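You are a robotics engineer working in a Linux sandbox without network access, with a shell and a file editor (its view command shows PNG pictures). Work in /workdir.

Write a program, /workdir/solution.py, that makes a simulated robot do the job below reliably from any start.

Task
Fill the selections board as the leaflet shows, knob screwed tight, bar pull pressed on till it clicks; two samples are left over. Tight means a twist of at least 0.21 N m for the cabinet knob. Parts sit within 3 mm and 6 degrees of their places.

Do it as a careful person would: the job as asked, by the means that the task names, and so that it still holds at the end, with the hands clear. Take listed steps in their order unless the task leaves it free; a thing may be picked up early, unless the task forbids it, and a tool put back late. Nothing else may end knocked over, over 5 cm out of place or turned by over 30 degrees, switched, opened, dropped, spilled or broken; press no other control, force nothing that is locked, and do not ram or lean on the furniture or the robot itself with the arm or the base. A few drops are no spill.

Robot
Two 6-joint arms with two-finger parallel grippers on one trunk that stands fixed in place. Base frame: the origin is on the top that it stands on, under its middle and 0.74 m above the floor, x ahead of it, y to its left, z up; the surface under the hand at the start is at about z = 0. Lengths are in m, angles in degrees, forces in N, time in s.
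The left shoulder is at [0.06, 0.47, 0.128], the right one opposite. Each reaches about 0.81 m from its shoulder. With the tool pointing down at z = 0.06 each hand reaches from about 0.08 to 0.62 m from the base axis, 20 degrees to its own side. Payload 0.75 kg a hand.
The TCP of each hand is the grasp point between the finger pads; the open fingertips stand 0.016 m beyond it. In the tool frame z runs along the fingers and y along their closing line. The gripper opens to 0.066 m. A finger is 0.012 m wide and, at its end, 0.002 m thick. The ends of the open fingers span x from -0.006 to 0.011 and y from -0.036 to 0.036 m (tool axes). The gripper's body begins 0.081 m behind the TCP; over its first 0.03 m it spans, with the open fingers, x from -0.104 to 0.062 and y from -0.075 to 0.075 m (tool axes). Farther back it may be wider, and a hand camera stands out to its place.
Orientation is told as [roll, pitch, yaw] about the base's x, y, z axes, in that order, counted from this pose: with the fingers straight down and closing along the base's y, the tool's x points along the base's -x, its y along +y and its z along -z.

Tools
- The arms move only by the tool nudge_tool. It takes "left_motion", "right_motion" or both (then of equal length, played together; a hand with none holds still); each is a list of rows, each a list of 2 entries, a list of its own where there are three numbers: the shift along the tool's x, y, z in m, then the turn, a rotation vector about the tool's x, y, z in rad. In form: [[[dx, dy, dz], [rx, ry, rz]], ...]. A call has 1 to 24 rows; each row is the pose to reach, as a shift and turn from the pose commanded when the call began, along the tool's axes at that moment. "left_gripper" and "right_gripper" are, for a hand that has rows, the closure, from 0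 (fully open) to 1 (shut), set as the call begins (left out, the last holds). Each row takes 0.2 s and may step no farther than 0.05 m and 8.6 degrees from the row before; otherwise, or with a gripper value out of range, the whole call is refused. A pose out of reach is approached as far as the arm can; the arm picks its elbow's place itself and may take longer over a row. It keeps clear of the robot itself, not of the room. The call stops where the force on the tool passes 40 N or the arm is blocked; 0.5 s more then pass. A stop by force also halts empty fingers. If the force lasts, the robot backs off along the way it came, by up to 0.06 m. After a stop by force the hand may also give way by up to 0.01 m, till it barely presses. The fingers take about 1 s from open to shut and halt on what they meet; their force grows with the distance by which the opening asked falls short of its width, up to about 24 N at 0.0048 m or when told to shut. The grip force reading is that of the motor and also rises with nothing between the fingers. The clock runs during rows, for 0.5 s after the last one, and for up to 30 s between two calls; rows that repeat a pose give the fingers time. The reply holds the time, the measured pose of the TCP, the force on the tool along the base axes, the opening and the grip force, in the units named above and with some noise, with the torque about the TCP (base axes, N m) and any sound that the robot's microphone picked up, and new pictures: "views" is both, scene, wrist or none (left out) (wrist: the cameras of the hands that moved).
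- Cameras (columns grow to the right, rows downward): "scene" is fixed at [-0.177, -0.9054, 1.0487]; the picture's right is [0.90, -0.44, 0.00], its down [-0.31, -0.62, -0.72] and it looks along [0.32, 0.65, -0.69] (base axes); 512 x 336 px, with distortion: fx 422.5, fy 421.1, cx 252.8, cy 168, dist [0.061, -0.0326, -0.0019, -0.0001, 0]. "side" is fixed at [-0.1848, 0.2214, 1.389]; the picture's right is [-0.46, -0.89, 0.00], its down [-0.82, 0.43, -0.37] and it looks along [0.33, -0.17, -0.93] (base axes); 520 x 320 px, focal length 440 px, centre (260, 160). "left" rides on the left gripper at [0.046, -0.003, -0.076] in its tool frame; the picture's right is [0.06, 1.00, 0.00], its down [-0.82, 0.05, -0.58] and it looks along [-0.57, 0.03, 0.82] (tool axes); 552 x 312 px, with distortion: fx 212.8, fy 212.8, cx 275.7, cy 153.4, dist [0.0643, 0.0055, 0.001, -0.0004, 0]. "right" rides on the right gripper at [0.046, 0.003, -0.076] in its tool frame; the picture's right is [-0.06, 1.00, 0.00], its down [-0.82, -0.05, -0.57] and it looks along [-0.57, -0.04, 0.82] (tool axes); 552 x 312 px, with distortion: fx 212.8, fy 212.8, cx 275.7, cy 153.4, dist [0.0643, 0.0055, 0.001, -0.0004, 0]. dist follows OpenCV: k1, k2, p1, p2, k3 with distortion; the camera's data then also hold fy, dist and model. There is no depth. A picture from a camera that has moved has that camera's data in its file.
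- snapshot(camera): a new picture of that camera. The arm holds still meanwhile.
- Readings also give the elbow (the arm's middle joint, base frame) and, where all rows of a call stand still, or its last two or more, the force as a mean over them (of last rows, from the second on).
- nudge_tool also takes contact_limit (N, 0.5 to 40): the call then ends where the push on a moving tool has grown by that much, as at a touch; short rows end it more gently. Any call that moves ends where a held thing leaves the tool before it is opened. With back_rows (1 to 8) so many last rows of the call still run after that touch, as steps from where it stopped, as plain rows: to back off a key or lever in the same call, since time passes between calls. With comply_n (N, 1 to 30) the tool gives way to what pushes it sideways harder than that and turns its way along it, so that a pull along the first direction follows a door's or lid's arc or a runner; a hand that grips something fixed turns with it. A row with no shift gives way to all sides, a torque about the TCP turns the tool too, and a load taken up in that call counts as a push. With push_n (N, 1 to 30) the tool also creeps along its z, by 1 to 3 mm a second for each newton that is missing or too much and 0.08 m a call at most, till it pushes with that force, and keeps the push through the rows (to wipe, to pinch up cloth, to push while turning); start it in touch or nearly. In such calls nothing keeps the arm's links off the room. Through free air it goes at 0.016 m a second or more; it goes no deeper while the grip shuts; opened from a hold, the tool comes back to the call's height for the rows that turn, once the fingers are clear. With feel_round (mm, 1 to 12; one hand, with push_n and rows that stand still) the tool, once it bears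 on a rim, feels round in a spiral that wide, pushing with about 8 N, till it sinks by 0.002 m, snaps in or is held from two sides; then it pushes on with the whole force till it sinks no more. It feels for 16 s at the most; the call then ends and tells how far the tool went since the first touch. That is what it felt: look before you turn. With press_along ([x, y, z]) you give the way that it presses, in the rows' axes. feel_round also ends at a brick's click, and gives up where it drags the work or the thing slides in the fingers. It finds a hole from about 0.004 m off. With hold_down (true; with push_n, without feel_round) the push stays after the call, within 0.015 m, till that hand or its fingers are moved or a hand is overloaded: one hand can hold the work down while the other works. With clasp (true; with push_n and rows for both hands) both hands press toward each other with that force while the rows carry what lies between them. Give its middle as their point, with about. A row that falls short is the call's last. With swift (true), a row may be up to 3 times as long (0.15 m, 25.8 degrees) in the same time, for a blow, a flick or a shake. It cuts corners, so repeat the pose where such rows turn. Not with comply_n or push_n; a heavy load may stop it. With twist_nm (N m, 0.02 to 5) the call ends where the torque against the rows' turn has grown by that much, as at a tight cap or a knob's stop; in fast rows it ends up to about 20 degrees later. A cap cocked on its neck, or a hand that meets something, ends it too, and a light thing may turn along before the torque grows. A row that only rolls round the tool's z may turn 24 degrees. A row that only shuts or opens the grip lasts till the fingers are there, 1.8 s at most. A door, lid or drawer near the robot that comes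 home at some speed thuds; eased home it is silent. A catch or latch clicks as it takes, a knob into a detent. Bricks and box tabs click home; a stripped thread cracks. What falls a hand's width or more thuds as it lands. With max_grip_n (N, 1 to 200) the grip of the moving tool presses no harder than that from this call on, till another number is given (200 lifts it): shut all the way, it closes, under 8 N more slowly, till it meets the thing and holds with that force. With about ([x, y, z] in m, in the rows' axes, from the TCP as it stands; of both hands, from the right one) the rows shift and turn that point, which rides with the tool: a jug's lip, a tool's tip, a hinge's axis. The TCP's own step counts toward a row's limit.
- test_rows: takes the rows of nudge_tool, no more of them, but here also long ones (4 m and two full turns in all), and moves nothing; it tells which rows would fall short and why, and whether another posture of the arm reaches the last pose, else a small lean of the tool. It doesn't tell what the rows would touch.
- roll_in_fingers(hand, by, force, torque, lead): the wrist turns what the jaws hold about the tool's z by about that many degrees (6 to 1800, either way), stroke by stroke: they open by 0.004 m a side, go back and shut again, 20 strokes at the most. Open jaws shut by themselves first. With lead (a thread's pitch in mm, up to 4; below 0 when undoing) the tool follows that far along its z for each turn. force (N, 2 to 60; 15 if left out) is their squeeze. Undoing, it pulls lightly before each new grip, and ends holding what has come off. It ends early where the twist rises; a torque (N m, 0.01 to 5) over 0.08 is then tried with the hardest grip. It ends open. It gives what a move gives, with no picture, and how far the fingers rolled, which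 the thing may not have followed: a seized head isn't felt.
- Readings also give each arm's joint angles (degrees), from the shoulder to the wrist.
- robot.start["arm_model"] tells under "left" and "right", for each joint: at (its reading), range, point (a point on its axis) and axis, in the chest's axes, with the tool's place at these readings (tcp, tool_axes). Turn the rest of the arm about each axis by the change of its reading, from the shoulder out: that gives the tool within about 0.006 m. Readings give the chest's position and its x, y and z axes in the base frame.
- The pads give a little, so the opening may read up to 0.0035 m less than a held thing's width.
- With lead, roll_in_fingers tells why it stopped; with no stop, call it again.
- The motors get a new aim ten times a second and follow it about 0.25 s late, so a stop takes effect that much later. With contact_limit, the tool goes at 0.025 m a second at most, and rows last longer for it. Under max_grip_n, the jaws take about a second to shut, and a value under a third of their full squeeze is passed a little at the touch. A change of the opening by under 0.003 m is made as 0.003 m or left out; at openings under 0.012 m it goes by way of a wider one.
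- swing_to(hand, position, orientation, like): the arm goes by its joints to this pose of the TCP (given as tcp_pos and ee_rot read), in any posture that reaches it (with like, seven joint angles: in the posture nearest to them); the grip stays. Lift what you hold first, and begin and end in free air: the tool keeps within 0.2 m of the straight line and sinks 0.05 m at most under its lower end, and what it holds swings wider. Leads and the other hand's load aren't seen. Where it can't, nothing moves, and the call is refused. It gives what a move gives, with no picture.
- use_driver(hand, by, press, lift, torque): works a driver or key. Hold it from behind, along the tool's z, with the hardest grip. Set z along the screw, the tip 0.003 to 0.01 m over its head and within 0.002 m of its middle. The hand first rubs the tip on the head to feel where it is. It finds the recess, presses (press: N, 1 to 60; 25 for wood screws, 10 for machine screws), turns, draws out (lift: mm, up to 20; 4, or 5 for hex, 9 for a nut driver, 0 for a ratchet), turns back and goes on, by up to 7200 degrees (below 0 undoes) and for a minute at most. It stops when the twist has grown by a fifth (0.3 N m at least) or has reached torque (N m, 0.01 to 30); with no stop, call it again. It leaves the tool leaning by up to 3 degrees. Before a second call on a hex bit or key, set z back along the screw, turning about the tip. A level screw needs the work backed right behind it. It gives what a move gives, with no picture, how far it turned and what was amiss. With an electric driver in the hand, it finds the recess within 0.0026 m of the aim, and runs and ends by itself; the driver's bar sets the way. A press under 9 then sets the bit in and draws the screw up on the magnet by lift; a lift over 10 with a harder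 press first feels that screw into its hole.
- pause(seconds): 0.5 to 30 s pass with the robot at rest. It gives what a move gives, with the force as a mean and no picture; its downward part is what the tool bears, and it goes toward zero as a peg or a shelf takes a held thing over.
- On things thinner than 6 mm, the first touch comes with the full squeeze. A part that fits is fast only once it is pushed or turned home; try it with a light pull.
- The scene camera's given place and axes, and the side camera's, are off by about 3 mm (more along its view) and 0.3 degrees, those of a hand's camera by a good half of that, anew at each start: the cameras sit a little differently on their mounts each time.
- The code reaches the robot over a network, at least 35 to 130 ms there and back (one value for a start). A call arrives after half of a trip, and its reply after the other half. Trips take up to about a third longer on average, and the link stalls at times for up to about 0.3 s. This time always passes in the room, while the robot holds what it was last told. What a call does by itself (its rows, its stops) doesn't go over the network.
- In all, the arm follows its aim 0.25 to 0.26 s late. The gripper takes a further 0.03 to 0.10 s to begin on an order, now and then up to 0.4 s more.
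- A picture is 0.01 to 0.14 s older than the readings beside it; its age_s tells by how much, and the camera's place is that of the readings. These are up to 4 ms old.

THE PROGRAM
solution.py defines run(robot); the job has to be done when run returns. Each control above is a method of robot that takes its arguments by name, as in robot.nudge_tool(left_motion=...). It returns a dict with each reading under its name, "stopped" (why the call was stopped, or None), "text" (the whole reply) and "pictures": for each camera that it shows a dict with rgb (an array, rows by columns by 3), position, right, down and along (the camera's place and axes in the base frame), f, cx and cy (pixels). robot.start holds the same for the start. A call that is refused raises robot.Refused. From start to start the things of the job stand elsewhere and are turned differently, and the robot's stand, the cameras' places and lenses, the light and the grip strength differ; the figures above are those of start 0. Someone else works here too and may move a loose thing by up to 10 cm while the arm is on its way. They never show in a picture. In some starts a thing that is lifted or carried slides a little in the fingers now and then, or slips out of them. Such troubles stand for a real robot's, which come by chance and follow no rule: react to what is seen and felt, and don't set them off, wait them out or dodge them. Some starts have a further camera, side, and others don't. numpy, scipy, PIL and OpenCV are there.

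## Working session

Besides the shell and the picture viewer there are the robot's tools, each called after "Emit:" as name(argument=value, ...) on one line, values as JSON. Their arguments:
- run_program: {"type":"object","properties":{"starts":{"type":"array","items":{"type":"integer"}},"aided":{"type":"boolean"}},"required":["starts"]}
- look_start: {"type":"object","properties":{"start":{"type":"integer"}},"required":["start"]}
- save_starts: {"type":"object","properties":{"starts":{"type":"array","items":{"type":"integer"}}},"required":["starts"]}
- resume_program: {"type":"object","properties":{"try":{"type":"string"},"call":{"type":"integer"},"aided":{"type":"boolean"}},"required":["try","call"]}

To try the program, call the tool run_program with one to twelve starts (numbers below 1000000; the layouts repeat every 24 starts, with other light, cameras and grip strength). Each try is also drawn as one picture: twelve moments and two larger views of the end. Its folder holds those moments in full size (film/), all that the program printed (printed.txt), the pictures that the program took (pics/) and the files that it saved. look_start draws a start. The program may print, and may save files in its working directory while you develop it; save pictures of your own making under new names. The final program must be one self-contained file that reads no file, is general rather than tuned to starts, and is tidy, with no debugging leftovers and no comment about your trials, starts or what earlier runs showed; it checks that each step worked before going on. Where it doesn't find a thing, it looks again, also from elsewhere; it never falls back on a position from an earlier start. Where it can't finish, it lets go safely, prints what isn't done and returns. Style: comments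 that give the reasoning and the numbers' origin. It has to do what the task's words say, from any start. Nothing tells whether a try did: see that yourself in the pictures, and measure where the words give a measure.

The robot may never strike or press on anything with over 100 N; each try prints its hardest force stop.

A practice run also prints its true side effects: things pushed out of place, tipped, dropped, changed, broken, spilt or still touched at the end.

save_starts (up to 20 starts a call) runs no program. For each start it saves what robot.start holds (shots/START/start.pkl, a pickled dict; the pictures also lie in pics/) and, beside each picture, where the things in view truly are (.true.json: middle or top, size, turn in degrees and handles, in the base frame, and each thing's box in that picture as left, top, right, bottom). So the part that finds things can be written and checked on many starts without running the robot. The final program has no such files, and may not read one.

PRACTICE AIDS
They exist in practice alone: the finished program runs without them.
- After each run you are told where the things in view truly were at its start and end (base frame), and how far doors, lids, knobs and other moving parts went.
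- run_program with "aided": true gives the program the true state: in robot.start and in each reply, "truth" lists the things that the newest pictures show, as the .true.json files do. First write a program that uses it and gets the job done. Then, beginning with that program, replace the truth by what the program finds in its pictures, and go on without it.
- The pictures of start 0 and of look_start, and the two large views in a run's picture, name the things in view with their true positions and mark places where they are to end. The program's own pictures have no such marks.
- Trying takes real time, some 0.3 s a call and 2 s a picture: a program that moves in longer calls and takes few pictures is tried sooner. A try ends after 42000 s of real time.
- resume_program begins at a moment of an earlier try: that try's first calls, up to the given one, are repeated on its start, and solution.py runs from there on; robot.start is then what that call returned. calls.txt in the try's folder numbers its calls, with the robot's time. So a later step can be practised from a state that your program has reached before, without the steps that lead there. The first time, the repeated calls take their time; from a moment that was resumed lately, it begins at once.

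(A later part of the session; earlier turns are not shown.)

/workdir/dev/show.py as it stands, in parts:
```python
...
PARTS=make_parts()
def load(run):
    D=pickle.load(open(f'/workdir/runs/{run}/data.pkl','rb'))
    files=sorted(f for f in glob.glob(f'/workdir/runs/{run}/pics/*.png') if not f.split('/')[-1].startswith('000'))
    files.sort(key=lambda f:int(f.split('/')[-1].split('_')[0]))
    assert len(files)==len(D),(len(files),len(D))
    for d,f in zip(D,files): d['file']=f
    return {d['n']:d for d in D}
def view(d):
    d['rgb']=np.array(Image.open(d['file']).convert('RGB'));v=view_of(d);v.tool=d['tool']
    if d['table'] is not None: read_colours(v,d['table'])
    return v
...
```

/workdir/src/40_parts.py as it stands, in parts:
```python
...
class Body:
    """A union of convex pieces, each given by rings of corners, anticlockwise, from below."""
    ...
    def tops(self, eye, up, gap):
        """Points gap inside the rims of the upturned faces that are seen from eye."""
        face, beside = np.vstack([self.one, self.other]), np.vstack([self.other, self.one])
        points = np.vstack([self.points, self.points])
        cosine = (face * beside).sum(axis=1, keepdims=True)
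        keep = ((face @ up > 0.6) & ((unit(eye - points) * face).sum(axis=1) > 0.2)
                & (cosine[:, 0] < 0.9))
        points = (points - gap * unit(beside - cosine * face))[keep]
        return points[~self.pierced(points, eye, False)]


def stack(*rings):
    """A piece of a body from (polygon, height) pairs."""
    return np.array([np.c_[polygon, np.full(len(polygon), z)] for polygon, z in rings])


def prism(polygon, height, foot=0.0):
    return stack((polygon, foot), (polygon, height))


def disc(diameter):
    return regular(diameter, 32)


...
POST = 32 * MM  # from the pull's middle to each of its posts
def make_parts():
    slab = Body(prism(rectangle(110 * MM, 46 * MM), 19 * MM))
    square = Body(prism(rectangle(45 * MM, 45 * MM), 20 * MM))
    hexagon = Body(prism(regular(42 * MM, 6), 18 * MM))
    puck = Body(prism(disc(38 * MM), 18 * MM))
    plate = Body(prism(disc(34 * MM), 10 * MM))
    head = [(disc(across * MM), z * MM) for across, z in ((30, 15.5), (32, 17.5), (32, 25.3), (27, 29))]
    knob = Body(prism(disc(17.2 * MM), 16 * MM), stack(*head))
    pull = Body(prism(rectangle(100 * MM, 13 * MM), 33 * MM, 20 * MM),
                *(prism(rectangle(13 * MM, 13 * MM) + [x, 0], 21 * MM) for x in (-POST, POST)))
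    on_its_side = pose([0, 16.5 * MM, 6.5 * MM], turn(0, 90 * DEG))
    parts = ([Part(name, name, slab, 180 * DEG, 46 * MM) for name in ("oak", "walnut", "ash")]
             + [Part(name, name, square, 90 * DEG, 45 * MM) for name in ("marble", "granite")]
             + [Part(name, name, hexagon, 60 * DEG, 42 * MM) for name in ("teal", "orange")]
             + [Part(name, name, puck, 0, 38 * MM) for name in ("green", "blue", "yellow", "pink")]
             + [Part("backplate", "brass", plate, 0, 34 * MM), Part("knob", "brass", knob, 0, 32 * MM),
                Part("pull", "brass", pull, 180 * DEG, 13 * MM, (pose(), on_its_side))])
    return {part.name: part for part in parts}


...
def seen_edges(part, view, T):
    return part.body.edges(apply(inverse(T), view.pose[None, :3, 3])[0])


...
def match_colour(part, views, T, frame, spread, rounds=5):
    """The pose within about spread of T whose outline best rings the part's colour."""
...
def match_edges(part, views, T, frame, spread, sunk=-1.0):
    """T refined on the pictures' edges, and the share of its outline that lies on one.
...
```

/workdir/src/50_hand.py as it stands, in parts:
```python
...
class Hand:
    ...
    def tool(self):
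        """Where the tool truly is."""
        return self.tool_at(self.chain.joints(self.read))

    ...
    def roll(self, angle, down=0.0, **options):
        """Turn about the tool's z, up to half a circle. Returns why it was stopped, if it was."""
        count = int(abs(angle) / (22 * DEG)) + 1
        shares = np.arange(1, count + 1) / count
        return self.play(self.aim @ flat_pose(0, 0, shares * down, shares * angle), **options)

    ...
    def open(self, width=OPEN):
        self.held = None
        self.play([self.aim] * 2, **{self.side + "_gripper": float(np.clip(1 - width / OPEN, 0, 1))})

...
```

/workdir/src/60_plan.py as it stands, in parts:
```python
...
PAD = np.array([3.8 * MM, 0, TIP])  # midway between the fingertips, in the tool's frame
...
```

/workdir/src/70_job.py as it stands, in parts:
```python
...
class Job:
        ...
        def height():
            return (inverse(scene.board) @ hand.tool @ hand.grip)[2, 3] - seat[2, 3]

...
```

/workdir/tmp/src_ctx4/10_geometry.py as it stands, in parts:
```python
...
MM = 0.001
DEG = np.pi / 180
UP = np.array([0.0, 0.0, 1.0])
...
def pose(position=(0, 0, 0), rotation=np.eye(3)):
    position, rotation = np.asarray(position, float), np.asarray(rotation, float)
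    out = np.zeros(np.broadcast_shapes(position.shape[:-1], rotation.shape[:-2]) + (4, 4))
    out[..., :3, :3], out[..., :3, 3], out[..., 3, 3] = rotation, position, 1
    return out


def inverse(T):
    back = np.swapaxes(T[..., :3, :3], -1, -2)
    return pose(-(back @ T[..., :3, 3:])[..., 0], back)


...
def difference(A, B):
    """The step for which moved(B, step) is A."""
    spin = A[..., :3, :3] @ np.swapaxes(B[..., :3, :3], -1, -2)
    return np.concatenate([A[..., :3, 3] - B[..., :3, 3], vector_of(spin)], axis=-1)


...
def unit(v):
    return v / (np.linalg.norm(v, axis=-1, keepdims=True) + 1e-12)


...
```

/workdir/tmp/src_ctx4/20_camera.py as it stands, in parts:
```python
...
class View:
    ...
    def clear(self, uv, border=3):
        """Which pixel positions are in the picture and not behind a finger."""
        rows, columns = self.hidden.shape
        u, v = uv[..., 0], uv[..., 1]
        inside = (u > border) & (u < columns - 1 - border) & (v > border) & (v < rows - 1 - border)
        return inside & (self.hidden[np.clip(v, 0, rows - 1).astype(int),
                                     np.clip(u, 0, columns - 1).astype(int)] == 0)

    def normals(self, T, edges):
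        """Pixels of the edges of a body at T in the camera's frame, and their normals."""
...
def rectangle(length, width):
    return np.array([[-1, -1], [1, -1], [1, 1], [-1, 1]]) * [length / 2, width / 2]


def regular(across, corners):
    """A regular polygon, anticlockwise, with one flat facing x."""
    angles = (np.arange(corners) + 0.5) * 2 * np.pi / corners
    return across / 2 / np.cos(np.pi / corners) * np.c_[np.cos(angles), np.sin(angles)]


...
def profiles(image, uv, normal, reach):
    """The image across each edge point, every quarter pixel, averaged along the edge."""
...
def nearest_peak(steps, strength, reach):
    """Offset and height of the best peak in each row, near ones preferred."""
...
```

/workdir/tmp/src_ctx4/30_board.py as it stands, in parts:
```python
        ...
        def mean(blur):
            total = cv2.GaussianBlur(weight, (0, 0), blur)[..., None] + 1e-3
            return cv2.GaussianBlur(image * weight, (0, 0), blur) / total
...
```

```bash
cd /workdir && python3 - <<'E'
def sub(f,a,b,n=1):
    s=open(f).read(); assert s.count(a)==1,(f,a,s.count(a))
    open(f,'w').write(s.replace(a,b))
def between(f,a,b,new):
    s=open(f).read();i=s.index(a);j=s.index(b,i);open(f,'w').write(s[:i]+new+s[j:])
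F='src/40_parts.py'
sub(F,"keep = ((face @ up > 0.6)","keep = ((face @ up > 0.8)")
sub(F,'''def disc(diameter):''','''def bevelled(polygon, height, bevel, foot=0.0):
    """A prism with its upper and lower edges bevelled; the polygon's corners must be alike."""
    sides = unit(np.roll(polygon, -1, axis=0) - polygon)
    before = np.roll(sides, 1, axis=0)
    inner = polygon + bevel * unit(sides - before) / np.sqrt((1 + sides[0] @ before[0]) / 2)
    return stack((inner, foot), (polygon, foot + bevel), (polygon, height - bevel), (inner, height))


def disc(diameter):''')
between(F,"    slab = Body(","    on_its_side","""    # The bevels are those with which fits of seated parts come out at their true height.
    slab = Body(bevelled(rectangle(110 * MM, 46 * MM), 19 * MM, 0.4 * MM))
    square = Body(bevelled(rectangle(45 * MM, 45 * MM), 20 * MM, 0.8 * MM))
    hexagon = Body(bevelled(regular(42 * MM, 6), 18 * MM, 0.8 * MM))
    puck = Body(bevelled(disc(38 * MM), 18 * MM, 1.2 * MM))
    plate = Body(prism(disc(34 * MM), 10 * MM))
    head = [(disc(across * MM), z * MM) for across, z in ((30, 15.5), (32, 17.5), (32, 25.6), (26.3, 29))]
    knob = Body(prism(disc(17.2 * MM), 16 * MM), stack(*head))
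    pull = Body(bevelled(rectangle(99.4 * MM, 12.7 * MM), 33 * MM, MM, 20.3 * MM),
                *(prism(rectangle(12.7 * MM, 12.7 * MM) + [x, 0], 22 * MM) for x in (-POST, POST)))
""")
E
for r in 020_start0 021_start1 021_start17 021_start7 021_start2; do echo $r; for n in $(grep "pushed knob" runs/$r/log.txt | cut -d' ' -f1); do awk -v n=$n '$1>=n-3 && $1<=n {printf "%s/%s  ", $9, $12} END {print ""}' runs/$r/moves.txt; done; done
```

```text
020_start0
0.0716]/3.6]  0.069]/4.9]  0.0687]/3.2]  0.0684]/9.4]  
021_start1
0.0719]/11.1]  0.0719]/6.6]  0.0715]/11.3]  0.0713]/13.4]  
0.0712]/4.1]  0.0689]/1.4]  0.0684]/2.6]  0.0682]/1.7]  
021_start17
0.0703]/3.6]  0.0685]/0.5]  0.0682]/6.5]  0.0676]/6.4]  
021_start7
0.0656]/5.7]  0.0654]/1.1]  0.0651]/4.9]  0.0648]/4.8]  
021_start2
0.0682]/8.1]  0.0684]/3.8]  0.0683]/9.5]  0.0684]/9.3]  
0.0681]/7.0]  0.0681]/4.6]  0.068]/10.6]  0.0682]/10.1]  
0.068]/7.3]  0.068]/7.1]  0.068]/9.0]  0.0686]/9.2]  
0.0683]/4.7]  0.068]/5.7]  0.0681]/7.7]  0.0684]/8.8]  
0.0723]/3.4]  0.0693]/0.0]  0.0691]/5.4]  0.069]/5.6]  
```

```bash
cd /workdir && awk '$1>=526 && $1<=543' runs/021_start1/moves.txt | cut -c1-170; awk '$1>=617 && $1<=627' runs/021_start1/moves.txt | cut -c1-150; grep -n "slipped" -B12 -A12 runs/021_start7/log.txt | cut -c1-230 | grep -v lead; grep -h TROUBLE -B3 runs/021_start7/log.txt runs/021_start2/log.txt | grep -B3 "teal\|marble" | cut -c1-150
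```

```text
526 952.7 nudge r 7 {} [0.2939, -0.1584, 0.0592] [0.3, -0.7, -1.3] 0.0441 []
527 955.1 nudge r 3 {'max_grip_n': 10, 'right_gripper': 1.0} [0.2934, -0.1575, 0.0593] [2.3, 3.2, -0.5] 0.0296 []
528 957.9 nudge r 7 {'twist_nm': 0.12} [0.2939, -0.1583, 0.0584] [-0.2, -1.1, 0.6] 0.0298 []
529 961.5 nudge r 7 {'twist_nm': 0.12} [0.2924, -0.1471, 0.0616] [0.5, 0.9, 0.9] 0.0244 ['stopped in row 7 (right hand): the torque grew by the amount asked; the commande
530 962.7 nudge r 2 {'right_gripper': 0.333} [0.2923, -0.1468, 0.0616] [-0.2, -0.1, 0.9] 0.0441 []
531 963.7 nudge r 2 {} [0.2925, -0.1471, 0.0616] [-0.6, -0.5, -0.2] 0.0441 []
532 964.7 nudge r 2 {} [0.2863, -0.1434, 0.0616] [-3.9, -1.4, 0.4] 0.0445 []
533 966.3 nudge r 3 {'max_grip_n': 200, 'right_gripper': 1.0} [0.2831, -0.1486, 0.0606] [-6.4, -4.8, 7.8] 0.0223 []
534 967.1 nudge r 1 {} [0.2831, -0.1486, 0.0606] [-7.6, -6.4, 6.7] 0.0223 []
535 968.0 nudge r 1 {} [0.2832, -0.1484, 0.0606] [-3.4, -3.3, 7.7] 0.0223 []
536 968.8 nudge r 1 {} [0.2833, -0.1482, 0.0606] [-4.5, -3.3, 8.8] 0.0221 []
537 969.7 nudge r 1 {} [0.2832, -0.1479, 0.0605] [-2.2, -0.4, 8.4] 0.0221 []
538 970.5 nudge r 1 {} [0.2834, -0.1478, 0.0605] [-2.5, 1.3, 7.2] 0.0221 []
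539 971.4 nudge r 1 {} [0.2834, -0.1477, 0.0606] [-8.9, -8.8, 2.5] 0.0221 []
540 972.8 nudge r 2 {'right_gripper': 0.333} [0.283, -0.1478, 0.0606] [-2.0, -3.0, 0.4] 0.0437 ["right hand out of reach, approached as far as the arm can: row 1 (row 1: 
541 974.5 nudge r 2 {'right_gripper': 0.156} [0.283, -0.1478, 0.0606] [0.1, 0.6, 0.8] 0.0556 []
542 975.4 swing r 0 {'hand': 'right', 'position': [0.283, -0.14780000000000018, 0.08059999999999996], 'orientation': [-0.7999999999999947, 0.6999999999999946, -38.6000000
543 976.8 nudge r 4 {} [0.2803, -0.1514, 0.0957] [1.0, 0.9, -6.3] 0.0556 []
617 1078.1 nudge r 3 {'max_grip_n': 10, 'right_gripper': 1.0} [0.2946, -0.1587, 0.0622] [0.2, 0.4, 1.9] 0.0311 []
618 1079.7 nudge r 7 {'twist_nm': 0.12} [0.291, -0.1552, 0.0624] [-1.3, -1.3, 0.9] 0.0311 ['stopped in row 4 (right hand): the torque grew by the amou
619 1081.0 nudge r 2 {'right_gripper': 0.333} [0.291, -0.1553, 0.0624] [-0.2, 0.3, 0.3] 0.0437 []
620 1081.8 nudge r 1 {} [0.291, -0.1553, 0.0624] [-0.1, 0.3, 1.0] 0.0437 []
621 1082.6 nudge r 1 {} [0.291, -0.1554, 0.0624] [-0.1, -0.1, -0.5] 0.0437 []
622 1084.1 nudge r 3 {'max_grip_n': 200, 'right_gripper': 1.0} [0.2915, -0.1557, 0.0624] [-0.4, 0.3, -0.3] 0.03 []
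623 1084.9 nudge r 1 {} [0.2915, -0.1557, 0.0624] [0.4, 0.5, -0.6] 0.03 []
624 1085.7 nudge r 1 {} [0.2915, -0.1557, 0.0624] [1.2, 0.2, 0.6] 0.03 []
625 1086.5 nudge r 1 {} [0.2915, -0.1557, 0.0623] [-2.7, -3.6, 0.1] 0.03 []
626 1088.0 nudge r 2 {'right_gripper': 0.333} [0.2916, -0.1557, 0.0623] [-0.8, 0.1, -0.5] 0.0441 ["right hand out of reach, approached as far as the a
627 1089.2 nudge r 2 {'right_gripper': 0.15} [0.2916, -0.1558, 0.0623] [0.0, 0.1, 0.7] 0.0561 []
396-525   fit [-0.4 -0.4 -1.5  0.2 -0.  -0. ] 0.95 1.7
397-525   fit [-0.3 -0.3 -1.6  0.5 -0.5  0. ] 0.93 1.68
398-525 seated yellow [-0.4 -0.4 -1.5  0.2 -0.  -0. ] 1.7 rise -1.4 T[ -68. -132.   21.] y-99.0 t0
399-527 plan backplate right 0.9 lean 0 0 open [52. 52.] True [ 82.  31.  85.  -4.  61.  84.  54.  27.  86.  -4.  64. -34.]
401-532 loose backplate [-0.2  0.2  0.  -0.   0.  -0. ] 1.91
404-535 loose backplate [-0.2 -0.   0.2 -0.  -0.  -0. ] 1.77
405-535 take backplate right [ 0.3 -0.   1.2  0.  -0.  -0.1] 3
406-538   held [-0.4 -0.1 -0.4 -0.  -0.4 -0. ] 0.96 0.93
407-540 !! nudge_tool ['stopped in row 19 (right hand): the held thing left the tool; the commanded pose is now the measured one']
408:540 TROUBLE the backplate has slipped out of the fingers T[  34. -122.   35.] y-153.0 t180
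409-604 survey [212.2  75.8  -1.3] ash:[ 54. 309.   2.]1.5 pink:[ -83. -300.   -1.]1.8 backplate:[  34. -123.   31.]2.0 knob:[159. -26.   1.]1.9 pull:[ 206. -173.    5.]1.9
410-606 plan backplate right 0.8 lean -1 0 open [52. 52.] True [ 53.  22.  93.  -5.  62. -35.  54.  27.  86.  -4.  64. -34.]
412-611 loose backplate [ 0.3  0.9 -1.2  0.  -0.  -0. ] 1.89
416-615 loose backplate [ 0.  -0.1  0.2  0.   0.  -0. ] 1.92
417-615 take backplate right [-0.3  0.   0.9 -0.2 -0.   0.1] 4
418-618   held [-0.3 -0.  -0.5 -0.1 -0.7 -0. ] 0.93 0.93
419-621   held [-0.2 -0.  -0.6 -0.1 -0.5 -0. ] 0.96 0.96
420-621   board 4 [-0.1 -0.1  0.1  0.   0.1 -0. ] 0.9
258 plan teal right 4.6 lean -20 -20 open [60. 60.] True [  87.    8.  125.   19.   32.  125.   80.   51.   46.  -20.   68. -124.]
262    lead [ 2.5  0.2  3.9  0.5 -0.8  0. ] [-0.02  0.73 -0.03  1.29  0.05 -0.85]
263 loose teal [-0.9  2.4 -0.  -0.   0.   0.2] 0.02
263 TROUBLE the teal is not where it was T[-274. -168.    9.] y128.0 t0
--
922  press [-1.   5.2  1.5  1.5 -0.6 -0.1] [-4.8 -1.7 35.7] 
924 TROUBLE the pull has not clicked T[  38. -147.   48.] y-90.0 t0
--
168 plan marble left 1.5 lean -10 -10 open [63. 63.] True [ 16. -16. 149.  -7.  50. -24.  51.  33.  78.   6.  57. 141.]
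172    lead [ 0.6 -2.2 -0.1 -0.7 -0.1 -0.2] [ 0.18  0.47  0.35 -0.51 -0.06  0.55]
173 loose marble [-0.9  3.1 -0.  -0.   0.  -2.6] 0.0
173 TROUBLE the marble is not where it was T[ 13. 410.  10.] y-47.0 t0
```

```bash
cd /workdir && cat > tmp/h1.py <<'E'
exec(open('/workdir/dev/show.py').read().split("if __name__")[0])
def mmd(d): return np.r_[d[:3]*1000,d[3:]/DEG].round(1)
def all_share(part,v,T):
    e=seen_edges(part,v,T);uv,normal=v.normals(inverse(v.pose)@T,e);seen=v.clear(uv)
    steps,rise=profiles(v.opponents,uv[seen],normal[seen],1.5)
    off,h=nearest_peak(steps,np.linalg.norm(rise,axis=-1),1.5)
    ok=(abs(off)<0.9)&(h>0.035);l=e.labels[seen]==1
    return ok[l].mean(),ok[~l].mean() if (~l).any() else 0,l.sum(),(~l).sum()
names=sys.argv[2:]
for run in sys.argv[1].split(','):
    D=load(run);first=None;last=None
    for n,d in D.items():
        if d['held'] not in names: last=None;continue
        part=PARTS[d['held']];v=view(d)
        if last!=d['held']: first=d['first_grip'];print('--',run,d['held'])
        last=d['held']
        expected=v.tool@first;pads=v.tool@pose(PAD-4*MM*UP)
        spread=np.array([2*MM,0.5*MM,2*MM,0.5*DEG,3*DEG,0.7*DEG])
        f,s=match_edges(part,[v],expected,pads,spread)
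        c,_=match_colour(part,[v],expected,pads,spread*[1.5,1,1.5,0,1.5,0]);g,s2=match_edges(part,[v],c,pads,spread)
        print(n,mmd(difference(inverse(v.tool)@f,first))[[0,1,2,4,5]],np.round(all_share(part,v,f),2),'|',mmd(difference(inverse(v.tool)@g,first))[[0,1,2,4,5]],np.round(all_share(part,v,g),2)[:2])
E
python3 tmp/h1.py 021_start2,021_start1 knob; python3 tmp/h1.py 021_start17 pull
```

```text
-- 021_start2 knob
549 [-0.4  0.  -1.5 -0.9 -0. ] [ 0.85  0.44 20.   34.  ] | [ 0.4  0.1 -2.3  0.1  0. ] [0.84 0.44]
553 [ 0.3 -0.3 -2.5 -0.5  0. ] [ 0.7   0.52 20.   33.  ] | [-0.4 -0.1 -1.9 -1.4  0. ] [0.6  0.48]
556 [ 0.5 -0.1 -2.5 -0.5  0. ] [ 0.9   0.62 20.   32.  ] | [-2.2  0.1  0.6 -0.1  0. ] [0.68 0.42]
558 [ 0.5 -0.  -2.8 -0.8  0. ] [ 0.85  0.53 20.   32.  ] | [-2.   0.2  0.5  0.7  0. ] [0.83 0.33]
560 [ 0.6 -0.  -2.7 -0.4  0. ] [ 0.85  0.59 20.   32.  ] | [-2.9  0.1  0.7 -1.8  0. ] [0.64 0.36]
562 [ 0.7 -0.  -2.8 -0.4  0. ] [ 0.79  0.5  19.   32.  ] | [-1.8  0.3 -0.2 -0.7  0. ] [0.76 0.35]
570 [ 0.6 -0.1 -2.6 -0.3  0. ] [ 0.85  0.53 20.   32.  ] | [-2.3  0.   0.8  0.2  0. ] [0.75 0.35]
572 [ 0.4  0.  -2.7 -1.   0. ] [ 0.8  0.5 20.  32. ] | [-1.1  0.2 -0.   2.2  0. ] [0.79 0.25]
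574 [ 0.5  0.  -2.8 -0.9  0. ] [ 0.9   0.47 20.   32.  ] | [-2.6 -0.1  0.7 -1.   0.1] [0.73 0.44]
576 [ 0.5 -0.1 -2.7 -0.8  0. ] [ 0.79  0.53 19.   32.  ] | [-2.   0.2  0.6  1.3  0. ] [0.74 0.28]
584 [ 0.5 -0.1 -2.7 -0.8  0. ] [ 0.79  0.59 19.   29.  ] | [-2.9  0.2  0.8 -1.4 -0. ] [0.81 0.33]
586 [ 0.5 -0.1 -2.6 -0.8  0. ] [ 0.8   0.62 20.   29.  ] | [-2.9  0.2  0.5 -2.2  0. ] [0.67 0.36]
588 [ 0.6 -0.  -2.9 -0.7  0. ] [ 0.79  0.62 19.   29.  ] | [-1.2  0.2  0.1  2.2  0.1] [0.75 0.25]
590 [ 0.5 -0.  -2.8 -0.8  0. ] [ 0.85  0.59 20.   29.  ] | [-2.8  0.3  0.8 -1.4 -0. ] [0.76 0.32]
598 [ 0.6 -0.1 -2.8 -0.4  0. ] [ 0.74  0.6  19.   30.  ] | [-2.5  0.2  0.3 -1.4  0. ] [0.71 0.38]
600 [ 0.5 -0.1 -2.7 -0.6  0. ] [ 0.74  0.55 19.   29.  ] | [-1.3  0.2  0.2  2.2  0. ] [0.64 0.25]
602 [ 0.6 -0.1 -2.8 -0.7  0. ] [ 0.68  0.62 19.   29.  ] | [-3.4  0.   0.8 -2.8 -0. ] [0.62 0.44]
604 [ 0.5 -0.  -2.8 -0.6  0. ] [ 0.79  0.52 19.   29.  ] | [-2.4  0.2  0.1 -1.3  0. ] [0.71 0.44]
612 [ 0.5 -0.1 -2.8 -0.8  0. ] [ 0.74  0.62 19.   29.  ] | [-1.6  0.3  0.3  1.9  0.1] [0.78 0.29]
614 [ 0.4 -0.  -2.7 -1.   0. ] [ 0.75  0.48 20.   29.  ] | [-2.   0.3 -0.1 -0.5  0. ] [0.9  0.31]
616 [ 0.3 -0.1 -2.4 -0.8  0. ] [ 0.74  0.5  19.   30.  ] | [-1.8  0.6 -0.2 -0.   0. ] [0.74 0.31]
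618 [ 0.2 -0.2 -2.2 -0.6  0. ] [ 0.68  0.55 19.   31.  ] | [-1.6  0.2 -0.4 -0.1 -0. ] [0.76 0.38]
-- 021_start1 knob
448 [-0.1 -0.1 -0.6  0.1  0. ] [ 0.74  0.92 23.   36.  ] | [ 0.2 -0.1 -0.9  0.5 -0. ] [0.74 0.92]
452 [ 0.4 -0.1 -1.5  0.3  0. ] [ 0.96  0.81 23.   36.  ] | [ 0.2 -0.2 -1.2  0.2  0. ] [0.96 0.81]
455 [ 0.5 -0.2 -1.7  0.2  0. ] [ 0.96  0.92 23.   36.  ] | [-1.2 -0.2 -0.4 -1.6 -0. ] [0.64 0.89]
457 [ 0.5 -0.2 -1.8  0.2  0. ] [ 1.    0.92 23.   36.  ] | [  8.4   0.1 -11.7  -0.7   0. ] [0.4  0.79]
459 [ 0.6 -0.2 -1.8  0.3  0. ] [ 1.    0.89 23.   36.  ] | [  6.8   0.2 -10.4  -2.4  -0. ] [0.4  0.62]
467 [ 1.4 -0.2 -2.1  3.   0. ] [ 1.    0.97 28.   33.  ] | [-2.6  0.2  1.2 -1.2 -0.1] [0.64 0.68]
-- 021_start17 pull
637 [-1.  -0.1 -2.4 -1.2 -0.4] [ 0.92  0.34 79.   73.  ] | [-0.8 -0.  -2.7 -1.  -0.3] [0.91 0.34]
640 [-1.7  0.  -2.7 -3.3 -0.3] [ 0.82  0.23 78.   73.  ] | [-1.3 -0.  -3.1  0.8 -0.3] [0.96 0.15]
643 [-1.6 -0.  -2.6 -3.  -0.3] [ 0.81  0.22 78.   73.  ] | [-1.8  0.  -2.5  0.1 -0.2] [0.96 0.18]
645 [-1.5 -0.  -2.6 -3.  -0.3] [ 0.81  0.16 78.   73.  ] | [-1.8  0.  -2.5  0.1 -0.2] [0.96 0.12]
647 [-1.6 -0.  -2.5 -3.  -0.3] [ 0.81  0.21 78.   73.  ] | [-1.9  0.  -2.3  0.  -0.2] [0.95 0.19]
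649 [-1.6 -0.  -2.9 -3.1 -0.3] [ 0.81  0.21 78.   72.  ] | [-1.9  0.  -2.3  0.  -0.2] [0.94 0.16]
653 [-1.6 -0.  -2.2 -3.2  0. ] [ 0.82  0.23 78.   74.  ] | [-1.9 -0.  -2.2 -0.2  0.1] [0.96 0.16]
655 [-1.6 -0.  -2.2 -3.2 -0. ] [ 0.82  0.2  78.   74.  ] | [-2.  -0.  -2.1 -0.3  0.1] [0.96 0.15]
657 [-1.6 -0.  -2.1 -3.2 -0.1] [ 0.82  0.22 78.   74.  ] | [-1.7 -0.  -2.4 -0.   0. ] [0.97 0.14]
661 [-1.6  0.  -2.3 -1.6 -0.1] [ 0.94  0.25 79.   72.  ] | [-2.1 -0.  -1.7 -2.2 -0.1] [0.99 0.25]
663 [-1.2  0.1 -2.6 -1.3 -0.1] [ 0.89  0.19 79.   72.  ] | [-1.9  0.1 -2.6 -0.5 -0. ] [0.97 0.15]
665 [-1.6  0.  -2.3 -1.6 -0.1] [ 0.92  0.26 79.   72.  ] | [-1.9  0.1 -2.6 -0.4 -0. ] [0.96 0.15]
667 [-1.6  0.  -2.2 -1.6 -0.1] [ 0.92  0.24 79.   72.  ] | [-1.9  0.  -2.  -1.9 -0.1] [0.95 0.26]
671 [-0.9  0.  -2.8 -1.  -0.2] [ 0.65  0.35 80.   72.  ] | [ 1.2 -0.  -0.   4.4 -0.1] [0.94 0.21]
673 [-0.7  0.  -1.8 -0.4 -0.2] [ 0.66  0.29 79.   73.  ] | [ 0.3 -0.   0.1  4.8 -0.2] [0.92 0.1 ]
675 [-0.5  0.1 -0.7  0.3 -0.2] [ 0.82  0.18 79.   73.  ] | [ 2.3  0.1 -0.4  2.9 -0.2] [0.81 0.15]
```

```bash
cd /workdir && ls && wc -l src/* && cat dev/mk.sh dev/final.sh
```

```text
__pycache__
dev
pics
runs
shots
solution.py
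src
start0
tmp
   137 src/10_geometry.py
   144 src/20_camera.py
    54 src/25_fingers.py
   146 src/30_board.py
   253 src/40_parts.py
   119 src/45_search.py
   106 src/48_scene.py
   292 src/50_hand.py
   270 src/60_plan.py
   480 src/70_job.py
  2001 total
#!/bin/bash
cd /workdir; cat src/[0-8]*.py dev/debug.py "$@" > solution.py; python3 -m py_compile solution.py
#!/bin/bash
cd /workdir; cat src/[0-8]*.py | grep -v '#D$' > solution.py; python3 -m py_compile solution.py
```

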